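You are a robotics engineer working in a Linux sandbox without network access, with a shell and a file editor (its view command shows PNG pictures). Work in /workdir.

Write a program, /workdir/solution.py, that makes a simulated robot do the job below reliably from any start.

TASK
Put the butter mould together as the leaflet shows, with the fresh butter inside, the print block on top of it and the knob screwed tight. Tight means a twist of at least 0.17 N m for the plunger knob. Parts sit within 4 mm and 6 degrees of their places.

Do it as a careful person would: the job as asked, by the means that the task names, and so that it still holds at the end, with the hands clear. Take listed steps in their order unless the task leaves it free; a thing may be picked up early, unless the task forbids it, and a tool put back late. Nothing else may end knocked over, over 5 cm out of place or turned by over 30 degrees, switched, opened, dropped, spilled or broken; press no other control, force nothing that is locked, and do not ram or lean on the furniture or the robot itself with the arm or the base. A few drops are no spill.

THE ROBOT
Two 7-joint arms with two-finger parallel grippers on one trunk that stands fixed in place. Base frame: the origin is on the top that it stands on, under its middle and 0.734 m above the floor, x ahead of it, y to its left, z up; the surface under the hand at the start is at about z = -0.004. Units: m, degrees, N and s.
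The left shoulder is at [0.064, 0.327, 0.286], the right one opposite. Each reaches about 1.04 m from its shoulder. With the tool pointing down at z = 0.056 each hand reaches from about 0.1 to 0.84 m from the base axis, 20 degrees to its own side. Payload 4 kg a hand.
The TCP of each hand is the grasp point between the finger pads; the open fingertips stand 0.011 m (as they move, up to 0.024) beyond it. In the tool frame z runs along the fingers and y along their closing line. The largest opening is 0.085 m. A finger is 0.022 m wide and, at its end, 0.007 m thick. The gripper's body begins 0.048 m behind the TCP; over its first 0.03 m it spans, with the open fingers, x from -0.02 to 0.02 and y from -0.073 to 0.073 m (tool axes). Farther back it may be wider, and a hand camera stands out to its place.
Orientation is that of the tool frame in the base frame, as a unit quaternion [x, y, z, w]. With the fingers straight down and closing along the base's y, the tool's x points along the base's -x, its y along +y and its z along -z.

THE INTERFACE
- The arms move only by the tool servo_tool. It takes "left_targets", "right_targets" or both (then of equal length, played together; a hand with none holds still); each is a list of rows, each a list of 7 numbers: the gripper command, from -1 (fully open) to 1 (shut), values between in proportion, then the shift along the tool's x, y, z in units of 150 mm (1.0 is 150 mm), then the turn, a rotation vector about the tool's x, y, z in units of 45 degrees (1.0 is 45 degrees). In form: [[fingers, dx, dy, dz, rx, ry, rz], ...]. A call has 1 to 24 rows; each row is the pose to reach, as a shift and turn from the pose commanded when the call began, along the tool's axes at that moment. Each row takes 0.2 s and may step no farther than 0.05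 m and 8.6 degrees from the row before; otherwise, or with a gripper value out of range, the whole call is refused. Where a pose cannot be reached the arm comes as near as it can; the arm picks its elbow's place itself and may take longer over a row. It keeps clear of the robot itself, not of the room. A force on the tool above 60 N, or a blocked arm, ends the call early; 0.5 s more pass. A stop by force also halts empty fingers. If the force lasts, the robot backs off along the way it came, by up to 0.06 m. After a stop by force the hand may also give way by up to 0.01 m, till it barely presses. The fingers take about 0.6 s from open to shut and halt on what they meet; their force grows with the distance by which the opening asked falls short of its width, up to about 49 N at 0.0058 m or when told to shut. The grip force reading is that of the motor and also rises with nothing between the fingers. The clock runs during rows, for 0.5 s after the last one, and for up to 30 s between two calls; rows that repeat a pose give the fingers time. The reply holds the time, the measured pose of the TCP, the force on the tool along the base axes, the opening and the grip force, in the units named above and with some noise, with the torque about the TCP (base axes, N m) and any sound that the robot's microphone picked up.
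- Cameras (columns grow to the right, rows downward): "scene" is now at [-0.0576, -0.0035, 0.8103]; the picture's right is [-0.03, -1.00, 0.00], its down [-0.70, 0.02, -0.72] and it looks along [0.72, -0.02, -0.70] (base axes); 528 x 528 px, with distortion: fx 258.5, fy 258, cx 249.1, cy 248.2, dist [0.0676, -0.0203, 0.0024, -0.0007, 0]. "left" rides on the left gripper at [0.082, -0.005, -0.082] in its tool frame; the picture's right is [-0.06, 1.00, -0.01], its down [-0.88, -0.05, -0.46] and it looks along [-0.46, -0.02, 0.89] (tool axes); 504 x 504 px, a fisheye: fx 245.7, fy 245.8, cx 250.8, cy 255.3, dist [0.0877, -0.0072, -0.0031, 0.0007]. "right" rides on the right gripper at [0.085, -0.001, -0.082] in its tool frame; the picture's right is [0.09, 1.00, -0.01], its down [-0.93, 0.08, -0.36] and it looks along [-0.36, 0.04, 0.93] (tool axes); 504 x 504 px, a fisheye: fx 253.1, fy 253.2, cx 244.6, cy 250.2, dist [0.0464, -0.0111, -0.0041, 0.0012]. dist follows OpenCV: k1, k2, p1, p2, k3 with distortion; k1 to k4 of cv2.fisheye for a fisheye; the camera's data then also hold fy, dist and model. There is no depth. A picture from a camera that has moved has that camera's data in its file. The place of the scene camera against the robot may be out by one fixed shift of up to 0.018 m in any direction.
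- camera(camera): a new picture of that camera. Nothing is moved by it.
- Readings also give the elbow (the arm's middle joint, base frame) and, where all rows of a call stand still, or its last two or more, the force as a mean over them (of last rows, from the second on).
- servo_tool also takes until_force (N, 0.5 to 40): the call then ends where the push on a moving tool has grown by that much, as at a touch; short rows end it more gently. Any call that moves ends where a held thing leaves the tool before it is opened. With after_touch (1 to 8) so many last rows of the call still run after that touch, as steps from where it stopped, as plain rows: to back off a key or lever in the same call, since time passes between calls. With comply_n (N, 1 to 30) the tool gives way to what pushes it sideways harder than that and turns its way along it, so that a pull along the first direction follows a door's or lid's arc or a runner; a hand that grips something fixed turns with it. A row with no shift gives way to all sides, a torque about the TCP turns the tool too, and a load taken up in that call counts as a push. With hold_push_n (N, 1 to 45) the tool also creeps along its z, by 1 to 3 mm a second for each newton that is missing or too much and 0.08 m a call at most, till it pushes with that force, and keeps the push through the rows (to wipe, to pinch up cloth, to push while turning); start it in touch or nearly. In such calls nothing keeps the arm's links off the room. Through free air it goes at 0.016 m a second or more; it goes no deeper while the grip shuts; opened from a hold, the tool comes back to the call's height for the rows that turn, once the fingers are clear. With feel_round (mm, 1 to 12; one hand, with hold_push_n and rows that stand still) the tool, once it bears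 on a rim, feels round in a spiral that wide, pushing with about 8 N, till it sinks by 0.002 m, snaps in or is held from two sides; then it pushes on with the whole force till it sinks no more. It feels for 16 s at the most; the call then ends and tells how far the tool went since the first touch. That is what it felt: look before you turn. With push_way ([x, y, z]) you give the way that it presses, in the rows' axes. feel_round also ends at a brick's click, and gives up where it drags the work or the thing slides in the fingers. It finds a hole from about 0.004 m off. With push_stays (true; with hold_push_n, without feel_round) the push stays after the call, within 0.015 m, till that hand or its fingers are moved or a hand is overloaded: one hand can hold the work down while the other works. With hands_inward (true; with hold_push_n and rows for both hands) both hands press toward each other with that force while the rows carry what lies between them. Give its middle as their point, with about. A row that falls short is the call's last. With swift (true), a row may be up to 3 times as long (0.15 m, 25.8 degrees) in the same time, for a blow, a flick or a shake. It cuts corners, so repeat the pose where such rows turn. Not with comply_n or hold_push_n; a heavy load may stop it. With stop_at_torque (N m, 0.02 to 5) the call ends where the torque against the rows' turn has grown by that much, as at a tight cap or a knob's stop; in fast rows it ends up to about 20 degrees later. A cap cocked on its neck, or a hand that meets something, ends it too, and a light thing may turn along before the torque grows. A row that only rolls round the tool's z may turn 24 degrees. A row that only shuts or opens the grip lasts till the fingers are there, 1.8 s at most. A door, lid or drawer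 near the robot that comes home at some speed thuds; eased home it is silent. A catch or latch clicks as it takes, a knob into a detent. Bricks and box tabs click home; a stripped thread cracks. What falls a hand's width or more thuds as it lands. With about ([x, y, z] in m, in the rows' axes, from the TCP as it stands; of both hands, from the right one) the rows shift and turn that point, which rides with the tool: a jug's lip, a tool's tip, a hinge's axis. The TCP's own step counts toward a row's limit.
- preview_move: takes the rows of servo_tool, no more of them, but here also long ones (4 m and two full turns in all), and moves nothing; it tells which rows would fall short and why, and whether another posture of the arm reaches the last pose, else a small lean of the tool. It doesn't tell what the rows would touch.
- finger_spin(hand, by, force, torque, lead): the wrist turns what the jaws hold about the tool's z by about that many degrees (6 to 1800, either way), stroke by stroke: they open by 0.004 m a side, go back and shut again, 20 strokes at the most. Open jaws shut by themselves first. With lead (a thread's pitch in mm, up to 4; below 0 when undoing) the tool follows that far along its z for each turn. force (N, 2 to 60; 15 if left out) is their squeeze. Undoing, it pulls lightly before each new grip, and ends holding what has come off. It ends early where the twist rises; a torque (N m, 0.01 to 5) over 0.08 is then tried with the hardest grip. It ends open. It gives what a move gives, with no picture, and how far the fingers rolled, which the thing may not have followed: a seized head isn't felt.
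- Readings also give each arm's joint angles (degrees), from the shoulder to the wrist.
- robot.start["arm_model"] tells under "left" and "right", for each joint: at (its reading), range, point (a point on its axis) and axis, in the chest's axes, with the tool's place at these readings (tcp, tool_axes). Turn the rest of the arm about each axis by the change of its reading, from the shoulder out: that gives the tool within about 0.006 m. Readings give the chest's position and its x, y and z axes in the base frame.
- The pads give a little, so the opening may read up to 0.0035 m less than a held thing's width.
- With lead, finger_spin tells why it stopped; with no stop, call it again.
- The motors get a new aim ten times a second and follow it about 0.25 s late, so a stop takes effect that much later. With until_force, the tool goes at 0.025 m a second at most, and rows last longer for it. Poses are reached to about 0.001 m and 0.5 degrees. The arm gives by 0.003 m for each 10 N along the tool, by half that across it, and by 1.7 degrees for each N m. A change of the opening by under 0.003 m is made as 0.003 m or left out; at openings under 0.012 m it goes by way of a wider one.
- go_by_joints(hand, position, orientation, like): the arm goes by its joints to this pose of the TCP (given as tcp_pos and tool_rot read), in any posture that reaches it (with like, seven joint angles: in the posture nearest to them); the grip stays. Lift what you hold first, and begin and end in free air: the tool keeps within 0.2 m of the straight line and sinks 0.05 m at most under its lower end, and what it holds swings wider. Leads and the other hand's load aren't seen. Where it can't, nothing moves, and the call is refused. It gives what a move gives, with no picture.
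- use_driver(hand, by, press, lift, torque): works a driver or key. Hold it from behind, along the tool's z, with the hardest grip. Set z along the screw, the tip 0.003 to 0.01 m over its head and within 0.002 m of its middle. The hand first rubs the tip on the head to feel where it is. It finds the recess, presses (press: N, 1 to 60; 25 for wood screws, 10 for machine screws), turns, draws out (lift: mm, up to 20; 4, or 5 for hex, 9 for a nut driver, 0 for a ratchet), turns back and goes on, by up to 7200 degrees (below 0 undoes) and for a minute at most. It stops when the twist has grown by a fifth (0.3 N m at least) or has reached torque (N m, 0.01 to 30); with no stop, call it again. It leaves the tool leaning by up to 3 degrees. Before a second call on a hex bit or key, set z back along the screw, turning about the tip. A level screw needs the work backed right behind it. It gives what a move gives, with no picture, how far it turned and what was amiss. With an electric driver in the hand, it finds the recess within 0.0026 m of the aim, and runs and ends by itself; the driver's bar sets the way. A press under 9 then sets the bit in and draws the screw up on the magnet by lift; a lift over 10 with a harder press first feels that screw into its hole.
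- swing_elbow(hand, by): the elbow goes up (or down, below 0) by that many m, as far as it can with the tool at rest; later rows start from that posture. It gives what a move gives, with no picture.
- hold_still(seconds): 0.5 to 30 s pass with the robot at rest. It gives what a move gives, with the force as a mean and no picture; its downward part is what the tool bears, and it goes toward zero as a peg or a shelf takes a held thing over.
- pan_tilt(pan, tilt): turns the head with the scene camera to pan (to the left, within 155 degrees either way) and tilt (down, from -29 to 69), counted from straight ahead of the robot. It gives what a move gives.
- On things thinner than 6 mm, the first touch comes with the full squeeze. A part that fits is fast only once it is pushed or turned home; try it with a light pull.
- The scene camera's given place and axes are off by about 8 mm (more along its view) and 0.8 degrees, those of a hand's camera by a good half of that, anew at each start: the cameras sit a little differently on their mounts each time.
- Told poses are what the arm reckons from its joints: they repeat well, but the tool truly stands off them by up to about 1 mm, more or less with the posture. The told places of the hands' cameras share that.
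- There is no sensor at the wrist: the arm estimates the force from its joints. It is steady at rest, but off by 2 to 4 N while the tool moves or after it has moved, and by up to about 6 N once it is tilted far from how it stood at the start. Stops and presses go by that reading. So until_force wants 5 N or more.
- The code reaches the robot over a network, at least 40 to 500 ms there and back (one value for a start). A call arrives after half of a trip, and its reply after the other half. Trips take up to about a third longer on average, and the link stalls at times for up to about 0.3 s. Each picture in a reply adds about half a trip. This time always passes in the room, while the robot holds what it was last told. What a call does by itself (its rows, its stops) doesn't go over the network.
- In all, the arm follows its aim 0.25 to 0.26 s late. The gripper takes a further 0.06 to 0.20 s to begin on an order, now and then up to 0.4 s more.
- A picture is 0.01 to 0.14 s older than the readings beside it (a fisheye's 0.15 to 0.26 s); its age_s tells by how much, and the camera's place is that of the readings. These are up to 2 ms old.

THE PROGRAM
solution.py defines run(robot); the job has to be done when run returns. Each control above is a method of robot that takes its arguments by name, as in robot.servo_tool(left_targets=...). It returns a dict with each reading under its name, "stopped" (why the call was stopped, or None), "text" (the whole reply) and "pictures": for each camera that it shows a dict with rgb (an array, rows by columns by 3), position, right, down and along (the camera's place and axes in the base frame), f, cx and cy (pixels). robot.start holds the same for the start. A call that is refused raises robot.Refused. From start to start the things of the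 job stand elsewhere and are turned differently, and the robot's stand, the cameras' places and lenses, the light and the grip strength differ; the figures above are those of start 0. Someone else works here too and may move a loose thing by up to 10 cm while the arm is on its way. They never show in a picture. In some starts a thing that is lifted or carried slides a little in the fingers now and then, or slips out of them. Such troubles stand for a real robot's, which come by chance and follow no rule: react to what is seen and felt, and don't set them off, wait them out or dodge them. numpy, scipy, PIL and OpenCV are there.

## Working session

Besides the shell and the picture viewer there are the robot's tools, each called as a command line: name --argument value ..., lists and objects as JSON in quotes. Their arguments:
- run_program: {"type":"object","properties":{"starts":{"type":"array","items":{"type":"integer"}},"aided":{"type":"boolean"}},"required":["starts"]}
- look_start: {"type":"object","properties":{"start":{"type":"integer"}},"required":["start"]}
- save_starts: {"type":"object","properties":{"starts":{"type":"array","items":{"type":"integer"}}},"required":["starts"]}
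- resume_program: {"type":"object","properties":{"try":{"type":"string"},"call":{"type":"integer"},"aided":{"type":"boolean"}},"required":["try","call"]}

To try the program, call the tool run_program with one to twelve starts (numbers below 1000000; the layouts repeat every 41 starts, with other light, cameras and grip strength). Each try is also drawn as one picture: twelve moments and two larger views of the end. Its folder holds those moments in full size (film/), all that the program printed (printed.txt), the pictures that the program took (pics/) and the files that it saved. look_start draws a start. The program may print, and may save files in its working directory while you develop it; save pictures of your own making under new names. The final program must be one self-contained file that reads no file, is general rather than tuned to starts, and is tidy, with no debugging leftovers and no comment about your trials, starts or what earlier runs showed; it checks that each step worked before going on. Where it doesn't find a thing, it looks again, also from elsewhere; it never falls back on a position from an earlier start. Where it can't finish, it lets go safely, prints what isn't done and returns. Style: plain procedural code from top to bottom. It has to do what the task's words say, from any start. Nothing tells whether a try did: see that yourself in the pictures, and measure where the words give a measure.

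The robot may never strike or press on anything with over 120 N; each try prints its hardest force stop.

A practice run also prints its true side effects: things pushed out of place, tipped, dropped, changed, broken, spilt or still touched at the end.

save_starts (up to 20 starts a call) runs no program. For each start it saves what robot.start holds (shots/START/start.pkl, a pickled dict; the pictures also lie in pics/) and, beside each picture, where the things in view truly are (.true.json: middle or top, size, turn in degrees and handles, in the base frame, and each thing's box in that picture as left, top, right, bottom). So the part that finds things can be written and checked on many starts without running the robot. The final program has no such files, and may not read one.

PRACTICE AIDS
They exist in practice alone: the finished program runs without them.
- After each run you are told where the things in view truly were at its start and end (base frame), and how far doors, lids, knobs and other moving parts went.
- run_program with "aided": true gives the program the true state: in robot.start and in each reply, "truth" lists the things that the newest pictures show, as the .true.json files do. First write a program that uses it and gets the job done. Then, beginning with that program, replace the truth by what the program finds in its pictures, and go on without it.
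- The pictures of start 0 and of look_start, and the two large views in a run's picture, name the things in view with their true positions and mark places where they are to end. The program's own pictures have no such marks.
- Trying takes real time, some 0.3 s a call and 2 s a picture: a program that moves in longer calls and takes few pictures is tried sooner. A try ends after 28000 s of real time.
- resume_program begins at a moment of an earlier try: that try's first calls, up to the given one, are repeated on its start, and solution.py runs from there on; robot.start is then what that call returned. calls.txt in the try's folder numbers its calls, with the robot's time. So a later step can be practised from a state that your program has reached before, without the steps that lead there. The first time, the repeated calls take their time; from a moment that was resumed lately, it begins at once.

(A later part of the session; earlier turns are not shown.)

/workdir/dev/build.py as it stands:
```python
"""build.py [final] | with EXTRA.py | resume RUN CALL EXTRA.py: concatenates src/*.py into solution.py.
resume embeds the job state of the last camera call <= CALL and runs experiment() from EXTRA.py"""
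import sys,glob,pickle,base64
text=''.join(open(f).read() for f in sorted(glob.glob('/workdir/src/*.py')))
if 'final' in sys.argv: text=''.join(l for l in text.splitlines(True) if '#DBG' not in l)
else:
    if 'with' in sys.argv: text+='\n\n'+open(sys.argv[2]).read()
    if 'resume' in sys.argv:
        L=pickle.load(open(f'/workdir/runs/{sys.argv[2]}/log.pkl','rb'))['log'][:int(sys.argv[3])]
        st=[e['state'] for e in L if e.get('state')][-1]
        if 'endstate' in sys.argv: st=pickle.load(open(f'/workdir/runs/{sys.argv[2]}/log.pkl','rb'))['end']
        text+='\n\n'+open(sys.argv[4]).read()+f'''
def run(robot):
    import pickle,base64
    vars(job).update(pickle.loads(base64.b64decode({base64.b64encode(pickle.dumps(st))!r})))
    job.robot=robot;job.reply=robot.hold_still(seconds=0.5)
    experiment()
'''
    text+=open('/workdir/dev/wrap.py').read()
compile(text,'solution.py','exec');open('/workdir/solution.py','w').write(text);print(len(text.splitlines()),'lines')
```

```bash
cd /workdir && python3 dev/build.py final && cp solution.py dev/final_v4.py && awk 'length>120' solution.py | wc -l; grep -nE "dbg|DBG|pickle|open\(|truth|\bmm\(|delta\(" solution.py; python3 -m pyflakes solution.py 2>&1 | head; python3 - <<'E'
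import ast,re
t=open('/workdir/solution.py').read();m=ast.parse(t)
names=[]
for n in m.body:
    if isinstance(n,ast.FunctionDef):names.append(n.name)
    elif isinstance(n,ast.Assign):
        names+=[x.id for tg in n.targets for x in ast.walk(tg) if isinstance(x,ast.Name)]
    elif isinstance(n,(ast.Import,ast.ImportFrom)):names+=[a.asname or a.name for a in n.names]
used={x.id for x in ast.walk(m) if isinstance(x,ast.Name) and isinstance(x.ctx,ast.Load)}
print('unused',[n for n in names if n not in used]); print('dups',{n for n in names if names.count(n)>1})
for f in ast.walk(m):
    if isinstance(f,ast.FunctionDef):
        st={x.id for x in ast.walk(f) if isinstance(x,ast.Name) and isinstance(x.ctx,ast.Store)}|{a.arg for a in f.args.args}
        ld={x.id for x in ast.walk(f) if isinstance(x,ast.Name) and isinstance(x.ctx,ast.Load)}
        if st-ld-{'_'}:print(f.name,st-ld)
E
cat src/b_vision.py
```

```text
1883 lines
0
1392:        if reach_cost(hand, home) < np.inf and can_open(highest, width, part):
1397:def can_open(pose, width, part):
1509:    while not can_open(shift(z=stop) @ home, width, part):
1593:    spot = next((spot for spot in spots if can_open(spot, job.held.width, part)), spots[0])
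python3.13: No module named pyflakes
unused ['run']
dups set()
# ---------------------------------------------------------------- pictures

# Ranges of brightness, redness and yellowness against the black board, as logarithms.
PALE_WOOD = (-0.2, 1.5), (0.0, 0.32), (0.16, 0.6)
TINTS = {
    "board": ((-0.6, 0.2), (-0.25, 0.12), (-0.3, 0.12)),
    "leaflet": ((0.3, 2.0), (-0.2, 0.2), (-0.2, 0.2)),
    "base": ((-1.0, 1.0), (0.15, 0.55), (0.2, 0.9)),
    "side": PALE_WOOD, "end": PALE_WOOD, "print block": PALE_WOOD,
    "yoke": ((-1.2, 0.6), (0.28, 0.9), (0.1, 0.85)),
    "butter": ((0.1, 1.5), (-0.05, 0.18), (0.19, 1.4)),
    "shaded butter": ((-0.1, 1.5), (-0.05, 0.3), (0.36, 1.4)),
    "knob": ((-0.5, 1.3), (-1.3, -0.16), (0.05, 0.6)),
    "stud": ((-1.0, 1.0), (0.15, 0.6), (0.58, 3.0)),
}


def make_view(name, picture, hands):
    """A picture with its lens, its told pose and the hands (pose, opening) that may be in the way."""
    told = shift(*picture["position"])
    axes = np.column_stack([picture["right"], picture["down"], picture["along"]])
    told[:3, :3] = Rotation.from_matrix(axes).as_matrix()
    return SimpleNamespace(name=name, lens=picture, told=told, slip=np.eye(4), hands=hands, black=None,
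                           image=np.asarray(picture["rgb"], np.float32))


def camera_pose(view):
    return view.told @ job.mount[view.name] @ view.slip


def project(view, points):
    x, y, z = np.moveaxis(moved(inv(camera_pose(view)), points), -1, 0)
    lens, k = view.lens, view.lens["dist"]
    if lens["model"] == "fisheye":
        radius = np.hypot(x, y) + 1e-12
        angle = np.minimum(np.arctan2(radius, z), 1.6)
        a2 = angle * angle
        stretch = angle * (1 + a2 * (k[0] + a2 * (k[1] + a2 * (k[2] + a2 * k[3])))) / radius
        u, v = x * stretch, y * stretch
    else:
        z = np.maximum(z, np.hypot(x, y) / 1.7 + 1e-9)
        x, y = x / z, y / z
        r2 = x * x + y * y
        stretch = 1 + r2 * (k[0] + r2 * (k[1] + r2 * k[4]))
        u = x * stretch + 2 * k[2] * x * y + k[3] * (r2 + 2 * x * x)
        v = y * stretch + 2 * k[3] * x * y + k[2] * (r2 + 2 * y * y)
    return np.stack([lens["f"] * u + lens["cx"], lens["fy"] * v + lens["cy"]], -1)


def in_picture(view, pixels):
    half = np.array(view.image.shape[1::-1]) / 2
    x, y = np.abs(pixels[..., 0] - half[0]), np.abs(pixels[..., 1] - half[1])
    rim = 1.1 * half[0] if view.lens["model"] == "fisheye" else np.inf
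    return (x < half[0] - 6) & (y < half[1] - 6) & (np.hypot(x, y) < rim)


def sample(image, pixels, method=cv2.INTER_LINEAR):
    if not len(pixels):
        return np.zeros(pixels.shape[:-1] + image.shape[2:])
    grid = pixels.reshape(len(pixels), -1, 2).astype(np.float32)
    values = cv2.remap(image, grid, None, method, borderMode=cv2.BORDER_REPLICATE)
    return values.reshape(pixels.shape[:-1] + image.shape[2:])


def in_sight(view, points, parts=()):
    """Which points are in the picture and hidden neither by a hand nor by one of the parts."""
    eye = camera_pose(view)[:3, 3]
    seen = in_picture(view, project(view, points))
    screens = [(pose, hand_boxes(width) + (-0.002, 0.002)) for pose, width in view.hands]
    for pose, boxes in screens + [(part.pose, solid(part.kind)) for part in parts]:
        seen[seen] = ~hidden(points[seen], eye, pose, boxes)
    return seen


def others(part):
    """All parts whose place is known, but for this one."""
    return [other for other in job.parts if other is not part and other.pose is not None]


def level_grid(centre, half, cell):
    """Points (row, column, xyz) on the x-y plane of the pose centre."""
    x, y = np.meshgrid(*(np.arange(-round(h / cell), round(h / cell) + 1) * cell for h in half))
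    return moved(centre, np.dstack([x, y, 0 * x]))


def black_level(view):
    """The board's colour in this view; before the board is found, that of the dark grey pixels."""
    if view.black is not None:
        return view.black
    if job.board.pose is not None:
        points = level_grid(job.board.pose, (0.38, 0.14), 0.02).reshape(-1, 3)
        points = points[in_sight(view, points, others(None))]
        if len(points) > 20:
            colours = sample(view.image, project(view, points))
            view.black = np.median(colours[colours[:, 0] <= 1.8 * np.percentile(colours[:, 0], 25)], axis=0)
            return view.black
    pixels = view.image[::4, ::4].reshape(-1, 3)
    dark = (pixels.max(1) < 120) & (pixels.min(1) > 35) & (np.ptp(pixels, axis=1) < 22)
    return np.percentile(np.vstack([pixels[dark], (70, 70, 70)]), 60, axis=0)


def likeness(view, kind, colours):
    """From 0 to 1: how well these colours suit that kind of part. An overexposed channel may truly be brighter."""
    red, green, blue = np.moveaxis(np.log((colours + 10) / (black_level(view) + 10)), -1, 0)
    more_red, more_green, _ = np.moveaxis(np.clip((colours - 238) / 50, 0, 0.25), -1, 0)
    measures = (green, 0, 0.2), (red - green, more_red, 0.08), (green - blue, more_green, 0.08)
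    result = 1.0
    for (value, more, slack), (low, high) in zip(measures, TINTS[kind]):
        result = result * np.clip(1 + np.minimum(value + more - low, high - value) / slack, 0, 1)
    return result


def shaded(part):
    """Whether this is butter down in the mould, where only its top is lit."""
    return part.kind == "butter" and norm(middle(part) - moved(job.base.pose, 0.05 * Z)) < 0.012


def squash(part):
    """Factors on the length, thickness and height that a part shows: held butter is as narrow as the jaws."""
    if part.kind != "butter" or not job.held or job.held.part is not part:
        return 1 - 0.055 * Y * shaded(part)
    line = np.abs(inv(part.pose) @ tool(job.held.hand))[:3, 1]
    return 1 - line * (1 - opening(job.held.hand) / job.held.width)


def visible_edges(view, part):
    if part.kind in SHARP:
        strokes = moved(part.pose, scaled(part.kind, sharp_edges(part.kind)))
    else:
        eye = camera_pose(view)[:3, 3]
        clouds = [moved(part.pose, scaled(part.kind, cloud) * squash(part)) for cloud in ROUND[part.kind]]
        strokes = np.vstack([outline(cloud, eye) for cloud in clouds])
    ends = project(view, strokes)
    strokes = strokes[norm(ends[:, 1] - ends[:, 0], axis=1) > 0.7]
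    return strokes[in_sight(view, strokes.mean(1), [part] + others(part))]


def find_edges(view, part, strokes, reach):
    """Searches across each stroke for an edge that has the part's colour where its faces are.

    Gives the strokes' normals in the picture, the way to the edges, their contrast and their colour's likeness.
    Ways count in pixels, but from close up in steps of about 0.8 mm.
    """
    pixels = project(view, strokes)
    ray = camera_pose(view)[:3, 3] - strokes.mean((0, 1))
    zoom = max(1, 0.2 / norm(ray))
    along = pixels[:, 1] - pixels[:, 0]
    normal = zoom * along[:, ::-1] * (-1, 1) / norm(along, axis=1)[:, None]
    steps = np.arange(-reach - 1.5, reach + 1.51, 0.5)
    line = pixels[:, :1] + along[:, None] * np.linspace(-0.2, 1.2, 5)[:, None]
    profile = sample(view.image, line[:, :, None] + normal[:, None, None] * steps[:, None], cv2.INTER_CUBIC).mean(1)
    slope = norm(profile[:, 3:-1] - profile[:, 1:-3], axis=2) / (profile.mean((1, 2))[:, None] + 40)
    before, here, after = slope[:, :-2], slope[:, 1:-1], slope[:, 2:]
    peaks = here * (here >= before) * (here >= after)
    colour = likeness(view, "shaded butter" if shaded(part) else part.kind, np.maximum(profile, 0))
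    if lean(ray / norm(ray)) > 45:  # seen from low down, a top may glare as white as paper
        colour = np.maximum(colour, 0.8 * likeness(view, "leaflet", np.maximum(profile, 0)))
    ahead = ((pixels[:, 2:] - project(view, strokes[:, :2].mean(1))[:, None]) * normal[:, None]).sum(2) > 0
    faces = np.where(ahead[..., None], colour[:, None, 6:], colour[:, None, :-6])
    merit = peaks * (faces.min(1) + 0.1) * np.exp(-(steps[3:-3] / reach) ** 2)
    best = np.arange(len(strokes)), merit.argmax(1)
    between = 0.25 * (before - after)[best] / np.minimum((before - 2 * here + after)[best], -1e-9)
    miss = steps[3:-3][best[1]] + np.clip(between, -0.25, 0.25)
    return normal / zoom ** 2, miss, peaks[best], faces.mean(1)[best]


# ---------------------------------------------------------------- fitting shapes to pictures

def spread(millimetres, degrees, axes=np.eye(4)):
    """The weight of a belief that a pose is right to within so much along and about the given axes."""
    sigma = np.r_[np.ones(3) * millimetres / 1000, np.radians(np.ones(3) * degrees)]
    frame = np.kron(np.eye(2), axes[:3, :3])
    return frame @ np.diag(sigma ** -2) @ frame.T


def edge_equations(view, part, reach):
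    """How the edges' misses change with the part's pose, the camera's pose and the scale; the misses; weights."""
    strokes = visible_edges(view, part)
    if len(strokes) < 3:
        return None
    normal, miss, contrast, colour = find_edges(view, part, strokes, reach)
    points, camera = strokes.mean(1), camera_pose(view)
    drift = project(view, points[:, None] + 1e-5 * np.eye(3)) - project(view, points)[:, None]
    pull = (drift * normal[:, None]).sum(2) / 1e-5
    by_part = np.hstack([pull, np.cross(points - middle(part), pull)])
    by_camera = -np.hstack([pull @ camera[:3, :3], np.cross(points - camera[:3, 3], pull) @ camera[:3, :3]])
    by_scale = (pull * (points - part.pose[:3, 3])).sum(1)[:, None]
    weight = np.clip(contrast / 0.25 - 0.15, 0, 1) ** 2 * (4 * colour ** 2 + 0.2)
    return np.hstack([by_part, by_camera, by_camera, by_scale]), miss, weight


def fit(views, parts, beliefs, reaches=(5, 4, 3, 2, 2), calibrate=False):
    """Moves the parts until their edges lie on those in the views.

    Each view may slip a little against its told pose. With calibrate, the cameras' mounts
    and the common scale of the parts are fitted as well.
    """
    loose = 1 if calibrate else 1e-4
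    blocks = [*beliefs, *(spread(12, 0.8) if view.name == "scene" else spread(0.6, 0.1) for view in views),
              *(spread(4 * loose, 0.5 * loose) for _ in job.mount)]
    prior = np.zeros((6 * len(blocks) + 1,) * 2)
    slots = np.arange(6 * len(blocks)).reshape(-1, 6)
    for slot, block in zip(slots, blocks):
        prior[np.ix_(slot, slot)] = block
    prior[-1, -1] = (0.04 * loose) ** -2
    view_slots = slots[len(parts):len(parts) + len(views)]
    mount_slots = dict(zip(job.mount, slots[-len(job.mount):]))
    gone = np.zeros(len(prior))
    for view, slot in zip(views, view_slots):
        gone[slot] = *view.slip[:3, 3], *rotation_vector(view.slip)
    for reach in reaches:
        equations = []
        for (view, view_slot), (part, part_slot) in product(zip(views, view_slots), zip(parts, slots)):
            found = edge_equations(view, part, reach)
            if found:
                equations.append((np.r_[part_slot, view_slot, mount_slots[view.name], len(prior) - 1], *found))
        step = np.zeros(len(prior))
        for softness in (reach / 2, reach / 4, reach / 5):
            matrix, wanted = prior.copy(), -prior @ gone
            for slot, slopes, miss, weight in equations:
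                weight = weight / (1 + ((miss - slopes @ step[slot]) / softness) ** 2)
                matrix[np.ix_(slot, slot)] += slopes.T @ (slopes * weight[:, None])
                wanted[slot] += slopes.T @ (miss * weight)
            step = np.linalg.solve(matrix, wanted)
        gone += step
        for part, slot in zip(parts, slots):
            part.pose = about(middle(part), twist(step[slot])) @ part.pose
        for view, slot in zip(views, view_slots):
            view.slip = view.slip @ twist(step[slot])
        if calibrate:
            job.mount = {name: job.mount[name] @ twist(step[slot]) for name, slot in mount_slots.items()}
            job.scale *= 1 + step[-1]


def copies(views):
    """Views to try a guess on, so that a wrong guess leaves the originals as they are."""
    return [SimpleNamespace(**vars(view)) for view in views]


def match(views, part):
    """The share of a part's visible edges that the views bear out. None if it is out of sight."""
    hits, faint = [], 0.035 if part.kind == "butter" else 0.06
    for view in views:
        strokes = visible_edges(view, part)
        if len(strokes):
            _, miss, contrast, colour = find_edges(view, part, strokes, 2)
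            hits.extend(colour * np.clip(contrast / faint - 0.5, 0, 1) * np.exp(-(miss / 0.9) ** 4))
    return np.mean(hits) if len(hits) >= 12 else None


def grain(image):
    """Edge strength (0 to 1) and direction (the doubled angle of the gradient) at each pixel, as two channels."""
    gx, gy = cv2.Sobel(image, -1, 1, 0) / 8, cv2.Sobel(image, -1, 0, 1) / 8
    xx, xy, yy, light = (cv2.transform(term, np.ones((1, 3))) for term in (gx * gx, gx * gy, gy * gy, image))
    level = xx + yy + (0.03 * light + 3) ** 2
    return np.dstack([(xx - yy) / level, 2 * xy / level])


def best_pose(views, part, poses):
    """Of many poses near the part's own, the one whose edges agree best with the views."""
    motions = np.array(poses) @ inv(part.pose)
    scores = np.zeros(len(poses))
    for view in views:
        strokes = visible_edges(view, part)[:, :2]
        if len(strokes):
            points = np.einsum("pij,sej->psei", motions[:, :3, :3], strokes) + motions[:, None, None, :3, 3]
            ends = project(view, points)
            along, pixels = ends[:, :, 1] - ends[:, :, 0], ends.mean(2)
            angle = 2 * np.arctan2(along[..., 1], along[..., 0])
            blur = 1.5 * max(1, 0.2 / norm(camera_pose(view)[:3, 3] - strokes.mean((0, 1))))
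            edges = sample(cv2.GaussianBlur(grain(view.image), (0, 0), blur), pixels) * blur
            agree = -edges[..., 0] * np.cos(angle) - edges[..., 1] * np.sin(angle)
            scores += (agree * in_picture(view, pixels)).sum(1)
    return poses[scores.argmax()]
```

```bash
cd /workdir && cat src/c_find.py src/e_survey.py
```

```text
# ---------------------------------------------------------------- finding things

FLIPS = [np.eye(4), turn(Z, 180), turn(X, 180), turn(Y, 180)]
# The turns about its core under which a part looks much the same.
LOOKALIKES = {
    "side": FLIPS,
    "end": [turn(Y, angle) for angle in (0, 90, 180, 270)],
    "yoke": [turn(X, angle) for angle in (0, 90, 180, 270)],
    "butter": [turn(X, angle) for angle in (0, 90)],
    "print block": FLIPS[:1],
    "knob": [turn(Z, yaw) @ turn(X, tilt) for tilt in range(0, 181, 45)
             for yaw in range(0, 360, 45 if tilt % 180 else 360)],
}


def plan_view(views, kind, centre, half, cell):
    """What the views show on a level plane, averaged: edges (two channels) and likeness to that kind."""
    points = level_grid(centre, half, cell)
    coarse = cv2.resize(points, None, fx=0.25, fy=0.25)
    total, count = 0.0, 0.2
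    for view in views:
        seen = in_sight(view, coarse.reshape(-1, 3), others(None)).reshape(coarse.shape[:2]).astype(np.float32)
        seen = cv2.resize(seen, points.shape[1::-1]) > 0.99
        image = sample(view.image, project(view, points))
        total = total + np.dstack([grain(image), likeness(view, kind, image)]) * seen[..., None]
        count = count + seen[..., None]
    return (total / count).astype(np.float32)


def find_rectangles(views, kind, sides, centre, half, cell, most):
    """The likeliest poses of a rectangle of that kind's colour on the plane of centre, best first."""
    plan = plan_view(views, kind, centre, half, cell)
    length, width = np.asarray(sides) / cell
    long_run, short_run = (int(side * 0.45) * 2 + 1 for side in (length, width))
    found = []
    for yaw in np.arange(0, 180, np.clip(130 / max(length, width), 1.5, 6)):
        c, s = np.cos(np.radians(yaw)), np.sin(np.radians(yaw))
        spin, old_middle = np.array([[c, s], [-s, c]]), (np.array(plan.shape[1::-1]) - 1) / 2
        new_middle = np.ceil(np.abs(spin) @ old_middle).astype(int) + 4
        turned = cv2.warpAffine(plan, np.c_[spin, new_middle - spin @ old_middle], tuple(2 * new_middle + 1))
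        across = turned[..., 0] * float(c * c - s * s) + turned[..., 1] * float(2 * c * s)
        across = cv2.GaussianBlur(across, (3, 3), 0.6)
        flanks, tips = cv2.blur(-across, (long_run, 1)), cv2.blur(across, (1, short_run))
        edges = np.array([np.roll(flanks, way * round(width / 2), 0) for way in (-1, 1)]
                         + [np.roll(tips, way * round(length / 2), 1) for way in (-1, 1)])
        score = cv2.blur(turned[..., 2], (long_run, short_run)) ** 2 * (edges.mean(0) + edges.min(0) + 0.1)
        for _ in range(most):
            _, top, _, spot = cv2.minMaxLoc(score)
            found.append((top, centre @ turn(Z, yaw) @ shift(*(spot - new_middle) * cell)))
            cv2.circle(score, spot, round(0.025 / cell), -1, -1)
    poses = []
    for top, pose in sorted(found, key=lambda entry: -entry[0]):
        if top > 0.015 and all(norm(pose[:3, 3] - kept[:3, 3]) > 0.015 for kept in poses):
            poses.append(pose)
    return poses[:most]


def flipped(part, flip):
    return part.pose @ about(size(part.kind)[2] / 2 * Z, flip)


def try_pose(views, kind, pose, belief):
    """Fits a guess; gives how well it matches then, and the fitted part."""
    views, guess = copies(views), new_part(kind, pose)
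    fit(views, [guess], [belief], (6, 4, 3, 2))
    return match(views, guess) or 0.0, guess


def overlaps(guess):
    """Whether a guess is sunk into the board or the table, or stands where another part is known to be.

    The table ends just beyond the board, so a corner may hang lower there.
    """
    rim, half = moved(inv(job.board.pose), corners(guess)), size("board")[:2] / 2
    on_board, on_table = (np.abs(rim[:, :2]) < half - 0.008).all(1), rim[:, 1] > -half[1] - 0.015
    if (rim[:, 2] < np.select([on_board, on_table], [-0.006, -0.018], -0.06)).any() or rim[:, 2].mean() < -0.013:
        return True
    low, high = solid(guess.kind)[0].T
    points = moved(guess.pose, low + (high - low) * list(product((0.25, 0.5, 0.75), repeat=3)))
    return any((gap_to_boxes(moved(inv(part.pose), points), solid(part.kind)) < 0).mean() > 0.2
               for part in others(None))


def face_grooves(views, side):
    """Turns a side's pose end for end if the views show its grooves on the other face."""
    def evidence(pose):
        guess, total = new_part("side", pose), 0.0
        for view in views:
            strokes = visible_edges(view, guess)
            local = moved(inv(pose), strokes.mean(1)) / scaled("side", 1)
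            upright = np.abs((strokes[:, 1] - strokes[:, 0]) @ pose[:3, 2]) > 1e-4
            strokes = strokes[(np.abs(np.abs(local[:, 0]) - 55) < 5.1) & (upright | (np.abs(local[:, 1]) < 5))]
            if len(strokes):
                total += np.clip(find_edges(view, guess, strokes, 1.5)[2] - 0.04, 0, 0.25).sum()
        return total

    poses, side.pose = [side.pose, flipped(side, FLIPS[1])], None
    side.pose = max(poses, key=evidence)


def face_stud(views, block):
    """Turns the print block's pose over if the views don't show its brass stud on top."""
    def evidence(pose):
        stud, brass = moved(pose, scaled(block.kind, np.outer((31, 34, 37), Z))), [0.25, 0.25]
        for view in views:
            eye = camera_pose(view)[:3, 3]
            seen = in_sight(view, stud, others(block)) & ~hidden(stud, eye, pose, cores(block.kind))
            brass.extend(likeness(view, "stud", sample(view.image, project(view, stud[seen]))))
        return np.mean(brass)

    block.pose = max(block.pose, flipped(block, FLIPS[2]), key=evidence)


def standing_guesses(views, kind, centre, half):
    """Guesses (match, part) for a part that stands upright on the plane of centre."""
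    height, flips, guesses = size(kind)[2], FLIPS[:2 if kind == "side" else 1], []
    for top in find_rectangles(views, kind, size(kind)[:2], centre @ shift(z=height - 0.001), half, 0.002, 30):
        near = sorted(views, key=lambda view: norm(view.told[:2, 3] - top[:2, 3]))[:8]
        for flip in flips:
            pose = top @ shift(z=0.001 - height) @ flip
            if len(guesses) < 7 * len(flips) and not overlaps(new_part(kind, pose)):
                guesses.append(try_pose(near, kind, pose, spread(4, 4)))
    return guesses


def unexplained(view):
    """A mask that is 0 on the edges of the known parts and on the leaflet's drawings."""
    mask = np.ones(view.image.shape[:2], np.float32)
    for part in others(None):
        ends = project(view, visible_edges(view, part)[:, :2])
        lines = np.rint(1.5 * ends - 0.5 * ends[:, ::-1]).astype(np.int32)
        cv2.polylines(mask, list(lines), False, 0, 5)
        if part is job.leaflet:
            page = level_grid(part.pose @ turn(X, 90) @ shift(y=0.16), (0.2, 0.13), 0.005).reshape(-1, 3)
            for pixel in project(view, page[in_sight(view, page)]).astype(int):
                cv2.circle(mask, pixel.tolist(), 6, 0, -1)
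    return mask


def space_view(views, kind, points):
    """What the views show at each point of a grid (x, y, z, xyz), averaged.

    The first nine channels are a quadratic form: how clear an edge is along a direction. The last is the likeness.
    """
    total, count = np.zeros((points.size // 3, 10), np.float32), 1.0
    for view in views:
        pixels, colour = project(view, points), likeness(view, kind, view.image).astype(np.float32)
        weight = cv2.dilate(colour, np.ones((5, 5))) * unexplained(view)
        edges = cv2.GaussianBlur(grain(view.image) * weight[..., None], (0, 0), 1.8)
        values = sample(np.dstack([edges, colour]), pixels).reshape(-1, 3)
        steps = np.stack(np.gradient((pixels @ (1, 1j)).astype(np.complex64)), -1).reshape(-1, 3)
        steps /= norm(steps, axis=1)[:, None] / 2
        form = (steps[:, None] * steps[:, :, None] * (1j * values[:, 1] - values[:, 0])[:, None, None]).real
        seen = in_sight(view, points.reshape(-1, 3), others(None))[:, None]
        total += np.c_[form.reshape(-1, 9), values[:, 2]] * seen
        count = count + seen
    return (total / count).astype(np.float32)


def find_blocks(views, kind, centre, half, most):
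    """The likeliest poses of a part's core anywhere over the plane of centre, any way up; best first.

    Many random poses are scored on the edges and colours in space, and the better ones climb by random steps.
    """
    cell, random = 0.004, np.random.default_rng(len(views))
    ranges = [np.arange(low, high, cell) for low, high in ((-half, half), (-half, half), (-0.016, 0.15))]
    points = moved(centre, np.stack(np.meshgrid(*ranges, indexing="ij"), -1))
    space, shape = space_view(views, kind, points), points.shape[:3]
    sides = np.ptp(cores(kind)[0], axis=1)
    inner = sides * list(product((-0.3, 0.3), repeat=3))
    rims = [sides * [np.roll((along, *corner), axis) for corner in product((-0.5, 0.5), repeat=2)
                     for along in np.linspace(-0.5, 0.5, 2 * int(side / 0.025) + 3)[1::2]]
            for axis, side in enumerate(sides)]

    def values(spots, turns, offsets, channels):
        cells = np.rint(spots[:, :, None] + turns @ offsets.T / cell).astype(int)
        return space[np.ravel_multi_index(tuple(cells.swapaxes(0, 1)), shape, "clip"), channels].mean(1)

    def score(spots, turns):
        forms = (values(spots, turns, rim, slice(9)).reshape(-1, 3, 3) for rim in rims)
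        edges = [np.einsum("ni,nij,nj->n", way, form, way) for way, form in zip(turns.transpose(2, 0, 1), forms)]
        return np.sqrt(values(spots, turns, inner, 9)) * (np.minimum(sides, 0.05) @ np.sqrt(np.maximum(edges, 1e-4)))

    busy = uniform_filter(norm(space[:, :9], axis=1).reshape(shape) ** 2, round(np.median(sides) / cell) + 3)
    chance = np.abs(busy).ravel() * space[:, 9].astype(float) ** 3 + 1e-12
    pool = []
    for rest in [np.eye(4), turn(X, 90), turn(Y, 90)] * 2 + [None] * 6:
        spots = np.column_stack(np.unravel_index(random.choice(len(space), 30000, p=chance / chance.sum()), shape))
        quaternions = random.normal(size=(len(spots), 4)) * (1 if rest is None else (0, 0, 1, 1))
        turns = Rotation.from_quat(quaternions).as_matrix()
        turns = turns if rest is None else turns @ rest[:3, :3]
        scores = score(spots, turns)
        best = np.argsort(-scores)[:250]
        pool.append((spots[best].astype(float), turns[best], scores[best]))
    spots, turns, scores = map(np.concatenate, zip(*pool))
    for stride in np.geomspace(3, 0.5, 120):
        steps = stride * random.normal(size=(len(spots), 6)) * (random.random((len(spots), 6)) < 0.4)
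        new_spots = spots + np.einsum("nij,nj->ni", turns, steps[:, :3])
        angles = 2 * cell * steps[:, 3:] / np.sqrt(sides @ sides - sides ** 2)
        new_turns = turns @ Rotation.from_rotvec(angles).as_matrix()
        new_scores = score(new_spots, new_turns)
        better = new_scores > scores
        spots[better], turns[better], scores[better] = new_spots[better], new_turns[better], new_scores[better]
    poses = []
    while len(poses) < most and scores.max() > 0:
        best, pose = scores.argmax(), np.eye(4)
        pose[:3, :3], pose[:3, 3] = turns[best], cell * spots[best] + [marks[0] for marks in ranges]
        poses.append(centre @ pose)
        scores[cell * norm(spots - spots[best], axis=1) < 0.004 + 0.004 * len(poses)] = 0
    return poses


def fallen_guesses(views, kind, centre, half):
    """Guesses (match, part) for a part that lies any way up, on anything."""
    from_core = shift(*-cores(kind)[0].mean(1))
    return [try_pose(views, kind, core @ way @ from_core, spread(6, 12))
            for core in find_blocks(views, kind, centre, half, 2 if kind == "knob" else 8) for way in LOOKALIKES[kind]]


def find_board(views):
    """Places the board roughly, its x toward the left hand and its y toward the robot."""
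    poses = find_rectangles(views, "board", size("board")[:2], shift(0.45, 0, 0.007), (0.65, 0.7), 0.008, 1)
    job.board.pose = poses[0] if poses else None


def find_leaflet(views):
    """Places the leaflet, which leans back from the board's near edge."""
    def standing(along, away, yaw):
        return job.board.pose @ shift(along, size("board")[1] / 2 + away, -0.008) @ turn(Z, yaw) @ turn(X, -29)

    job.leaflet.pose = standing(0, 0.05, 0)
    ranges = np.arange(-0.14, 0.141, 0.007), np.arange(0.015, 0.11, 0.005), np.arange(-16, 17, 2)
    job.leaflet.pose = best_pose(views, job.leaflet, [standing(*stance) for stance in product(*ranges)])
    fit(copies(views), [job.leaflet], [spread((5, 5, 1), 1)])


# ---------------------------------------------------------------- learning where everything is

FOUND = 0.55
RESTING = spread((4, 4, 0.05), (0.05, 0.05, 4))


def missing():
    return [part for part in job.loose if part.pose is None]


def settle(part):
    """A part that nearly stands on the board does stand on it."""
    level = job.base.pose[2, 3]
    if lean(part.pose[:3, 2]) < 3.5 and abs(part.pose[2, 3] - level) < 0.003:
        x, y, _ = moved(part.pose, 0.7 * size(part.kind)[2] * Z)
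        part.pose = shift(x, y, level) @ turn(Z, heading(part.pose[:, 0]))


def identify(views):
    """Finds the parts that stand on the board, then those across its edge, then those on the table."""
    for drop in scaled("board", (0, 6, 12)):
        for kinds in (("side", "end", "print block", "butter"), ("yoke", "knob")):
            guesses = [guess for kind in kinds if kind in [part.kind for part in missing()]
                       for guess in standing_guesses(views, kind, job.board.pose @ shift(z=-drop), (0.5, 0.27))]
            dbg("identify", drop, [(g.kind, round(s, 2), mm(middle(g))) for s, g in guesses if s > 0.35])  #DBG
            for score, guess in sorted(guesses, key=lambda entry: -entry[0]):
                wanted = [part for part in missing() if part.kind == guess.kind]
                if wanted and score > FOUND and not overlaps(guess):
                    wanted[0].pose = guess.pose
                    settle(wanted[0])
                    if guess.kind == "side":
                        face_grooves(views, wanted[0])


def board_views(hand):
    way = 1 if hand == "left" else -1
    return look_from(hand, [viewpoint(job.board.pose, way * x, y, 0.315, yaw)
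                            for x, (y, yaw) in product((0.1, 0.33), ((0.12, -90), (-0.14, 90)))])


def base_views(hand):
    way = 1 if hand == "left" else -1
    stations = ((0, 0.02, 0.225, -90, -15), (way * 0.13, 0, 0.21, 90 + way * 90, 20),
                (0, -0.13, 0.21, 90, 20), (-way * 0.06, 0, 0.225, 90 - way * 90, 0))
    return look_from(hand, [viewpoint(job.base.pose, *station) for station in stations])


def is_bare(view, spot):
    """Whether a view shows only the black board around a spot, lit or in shadow."""
    points = level_grid(shift(*spot), (0.016, 0.016), 0.002).reshape(-1, 3)
    colours = sample(view.image, project(view, points[in_sight(view, points)]))
    dbg("bare", len(colours), [round(float(np.mean(np.max([likeness(view, "board", colours * gain) for gain in gains], axis=0) > 0.3)), 2) for gains in ((1,), (0.7, 1, 1.6))])  #DBG
    return np.mean(np.max([likeness(view, "board", colours * gain) for gain in (0.7, 1, 1.6)], axis=0) > 0.3) > 0.85


def feel_level(hand, views):
    """Touches a bare spot of the board with shut fingers; gives how much higher it is than the cameras made it.

    With no bare spot in reach, the height that the cameras measured stands.
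    """
    area = job.board.pose, (0.2, 0.13), 0.004
    black = plan_view(views, "board", *area)[..., 2]
    bare = cv2.erode(black, np.ones((7, 7))) > 0.2
    room = cv2.GaussianBlur(black, (0, 0), 8, borderType=cv2.BORDER_CONSTANT)
    for spot in level_grid(*area)[bare][np.argsort(-room[bare])]:
        touching = shift(*spot) @ shift(z=finger_reach(0) - 0.001) @ turn(Z, 180) @ turn(Y, 180)
        near, high = shift(z=0.01) @ touching, shift(z=0.1) @ touching
        if (all(norm(spot - tried[:3, 3]) > 0.07 for _, tried in job.failed_grips)
                and posture(hand, high, touching) is not None
                and is_clear(near, hand_boxes(0.01), others(job.board), 0.02)):
            break
    else:
        return 0.0
    travel(hand, high, touching)
    set_fingers(hand, 0)
    if all(is_bare(*look(hand), spot) and move(hand, shift(z=height) @ touching, 0.005, until_force=6)
           for height in (0.045, 0.01)):
        move(hand, shift(z=-0.01) @ touching, 0.001, until_force=7)
    higher = (tool(hand) - touching)[2, 3]
    dbg("felt", mm(higher), job.reply[f"{hand}_wrist_force"], mm(moved(inv(job.board.pose), spot)))  #DBG
    rise(hand)
    set_fingers(hand, WIDE_OPEN)
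    if abs(higher) > 0.007:
        job.failed_grips.append((hand, touching))
        raise RuntimeError("the board could not be touched at the chosen spot")
    return higher


def survey():
    """Finds the board, the base and the parts, and with them the parts' scale and how the cameras sit."""
    job.scale, job.mount = 0.97, dict.fromkeys((*HANDS, "scene"), np.eye(4))
    for part in job.parts:
        part.pose = None
    hands = [(tool(hand), opening(hand)) for hand in HANDS]
    views = [make_view(name, picture, hands) for name, picture in (job.reply.get("pictures") or {}).items()]
    for hand in HANDS:
        rise(hand, HIGH)
    for hand in HANDS:
        park(hand)
    for pan, tilt in ((0, 58), (25, 50), (-25, 50)):
        call("pan_tilt", pan=pan, tilt=tilt)
        views += look(*job.mount)
        find_board(views)
        if job.board.pose is not None:
            break
    else:
        raise RuntimeError("the work board is not to be seen")
    find_leaflet(views)
    dbg("board", mm(job.board.pose[:3, 3]), heading(job.board.pose[:, 0]), "leaflet", mm(job.leaflet.pose[:3, 3]), heading(job.leaflet.pose[:, 0]))  #DBG

    views = board_views("right") + board_views("left")
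    tops = find_rectangles(views, "base", size("base")[:2], job.board.pose @ shift(z=0.03), (0.3, 0.22), 0.004, 1)
    if not tops:
        raise RuntimeError("the mould's base is not to be seen")
    job.base.pose = tops[0] @ shift(z=-0.03) @ FLIPS[int(tops[0][:, 0] @ job.board.pose[:, 0] < 0)]
    find_leaflet(views)
    close = base_views("left") + base_views("right")
    for reach in (12, 12, 8, 6):
        tried = copies(views + close)
        fit(tried, [job.base], [spread(10, (0.3, 0.3, 3))], (reach, 6, 4), calibrate=True)
    dbg("base", mm(job.base.pose[:3, 3]), heading(job.base.pose[:, 0]), match(tried, job.base), job.scale)  #DBG
    if (match(tried, job.base) or 0) < FOUND:
        raise RuntimeError("the mould's base doesn't look as it should")

    job.board.pose = at_height(job.board.pose, job.base.pose[2, 3])
    ranges = np.arange(-0.05, 0.051, 0.004), np.arange(-0.04, 0.041, 0.004), np.arange(-4, 4.1, 0.5)
    job.board.pose = best_pose(views, job.board, [job.board.pose @ shift(x, y) @ turn(Z, yaw)
                                                  for x, y, yaw in product(*ranges)])
    fit(copies(views), [job.board], [spread((4, 4, 0.001), (0.001, 0.001, 1))])
    find_leaflet(views)
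    dbg("board", mm(job.board.pose[:3, 3]), heading(job.board.pose[:, 0]), "leaflet", mm(job.leaflet.pose[:3, 3]), heading(job.leaflet.pose[:, 0]))  #DBG
    identify(views)
    found = [part for part in [job.base, *job.loose] if part.pose is not None]
    fit(views + close, found, [spread(3, 3)] * len(found), (4, 3, 2, 2), calibrate=True)
    for part in found:
        settle(part)
    for part in missing():
        seek(part)

    correction = shift(z=feel_level("right", views))
    for part in others(None):
        part.pose = correction @ part.pose
    for view in views[0], views[-1]:
        job.mount[view.name] = inv(view.told) @ correction @ view.told @ job.mount[view.name]
    job.surveyed, job.setbacks = True, 0
    dbg("survey scale", job.scale, [(p.kind, mm(middle(p)), round(heading(p.pose[:, 0]), 1), round(match(views, p), 2)) for p in found])  #DBG


def track(views, part, belief, least, guesses=()):
    """Measures a part anew near where it was. False, and nothing changed, if it matches by less than least."""
    before = part.pose
    starts = [(0.06, before, (2, 2, 2)), (0, before, (10, 8, 6, 4, 3, 2))]
    starts += [(0, guess, (3, 2, 2, 2)) for guess in guesses]
    results = []
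    for trust, start, reaches in starts:
        part.pose, tried = start, copies(views)
        fit(tried, [part], [belief], reaches)
        score = match(tried, part) or 0.0
        results.append((score + trust, score, part.pose))
    _, score, pose = max(results, key=lambda result: result[0])
    dbg("track", part.kind, " | ".join("%s%.2f %s" % ("*" if r[2] is pose else "", r[1], delta(before, r[2]) if r[2] is pose else "") for i, r in enumerate(results) if i < 2 or r[2] is pose))  #DBG
    part.pose = pose if score >= least else before
    return score >= least


def views_around(point, radius, height, count):
    """Views of a point from all round, by the nearer hand; from other sides after each setback."""
    hand = min(HANDS, key=lambda hand: norm((SHOULDER[hand] - point)[:2]) + 0.3 * norm(tool(hand)[:2, 3] - point[:2]))
    yaws = heading(point - SHOULDER[hand]) + (np.arange(count) + 0.4 * job.setbacks) * 360 / count
    return look_from(hand, [viewpoint(shift(*point[:2]) @ turn(Z, yaw), -radius, 0, height, 0) for yaw in yaws])


def close_views(guess):
    """Views from just high enough for the fingers to pass over the parts nearby."""
    near = [part for part in [guess, job.base, *job.loose]
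            if part.pose is not None and norm(middle(part) - middle(guess)) < 0.25]
    top = max(corners(part)[:, 2].max() for part in near)
    return views_around(middle(guess), 0.07, max(0.195, top + 0.125), 3)


def examine(views, guess):
    """Tells from close views which way up a guess lies; gives how well it matches then, and the fitted part."""
    kind, core = guess.kind, cores(guess.kind)[0].mean(1)
    fitted = [try_pose(views, kind, guess.pose @ about(core, way), spread(4, 6)) for way in LOOKALIKES[kind]]
    dbg("examine", kind, mm(middle(guess)), *("%.2f(%d)" % (s, lean(g.pose[:3, 2])) for s, g in fitted[:8]))  #DBG
    _, guess = max(fitted, key=lambda entry: entry[0] + 0.02 * (lean(entry[1].pose[:3, 2]) < 10) - overlaps(entry[1]))
    if kind == "print block":
        face_stud(views, guess)
    if kind == "butter" and guess.pose[2, 2] < 0:
        guess.pose = flipped(guess, FLIPS[2])
    score, guess = try_pose(views, kind, guess.pose, spread(3, 3))
    return score - 0.5 * overlaps(guess), guess


def distinct(guesses, distance):
    """The guessed parts, best first, but for those that lie near a better one."""
    kept = []
    for _, guess in sorted(guesses, key=lambda entry: -entry[0]):
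        if all(norm(middle(guess) - middle(other)) > distance for other in kept):
            kept.append(guess)
    return kept


def seat_guesses(views, kind):
    """Guesses (match, part) for a part that has dropped into an open seat, wholly or part of the way."""
    guesses = [try_pose(views, kind, shift(z=short) @ seat_pose(seat), spread(4, 4))
               for seat in open_seats() if seat[0] == kind for short in scaled(kind, range(0, WAY_IN[kind], 10))]
    return [(score, guess) for score, guess in guesses if score > 0.7]


def finds_around(point, kind, last):
    """Yields (match, part) for what looks like that kind of part near a point, each one seen from close up."""
    views, centre = views_around(point, 0.12, 0.3, 4), shift(*point[:2], job.board.pose[2, 3])
    guesses = fallen_guesses(views, kind, centre, 0.22) + standing_guesses(views, kind, centre, (0.24, 0.24))
    guesses = [(score, guess) for score, guess in guesses + seat_guesses(views, kind) if not overlaps(guess)]
    if last is not None:
        score, guess = try_pose(views, kind, last, spread(4, 4))
        guesses.append((score + 0.1, guess))
    guesses = [(score, guess) for score, guess in guesses if score > 0.42]
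    dbg("seek", kind, mm(point), *("%.2f%s" % (s, np.round(middle(g), 3)) for s, g in sorted(guesses, key=lambda entry: -entry[0])[:3]))  #DBG
    for lead in distinct(guesses, 0.05)[:3]:
        views = close_views(lead)
        rivals = [guess for guess in distinct(guesses, 0.008) if norm(middle(guess) - middle(lead)) < 0.05]
        yield max((examine(views, rival) for rival in rivals[:3]), key=lambda entry: entry[0])


def seek(part):
    """Finds a part whose place is in doubt: around that place, and unless it is plain there, all over the board."""
    if part.pose is not None:
        part.pose, part.last = None, part.pose
    last, best, pose = part.last, FOUND, None
    points = [] if last is None else [middle(new_part(part.kind, last))]
    points.extend(moved(job.board.pose, np.outer((0, 0.33, -0.33), X)))
    for score, guess in (find for point in points for find in finds_around(point, part.kind, last)):
        dbg("examined", part.kind, score, mm(middle(guess)), lean(guess.pose[:3, 2]))  #DBG
        if score > 0.5 and last is not None and norm((guess.pose - last)[:2, 3]) < 0.14:
            score += 0.08
        if score > best:
            best, pose = score, guess.pose
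        if best > 0.68 + 0.03 * job.setbacks:
            break
    if pose is None:
        job.setbacks += 2
        raise RuntimeError(f"the {part.kind} is not to be found")
    part.pose = pose
    settle(part)
```

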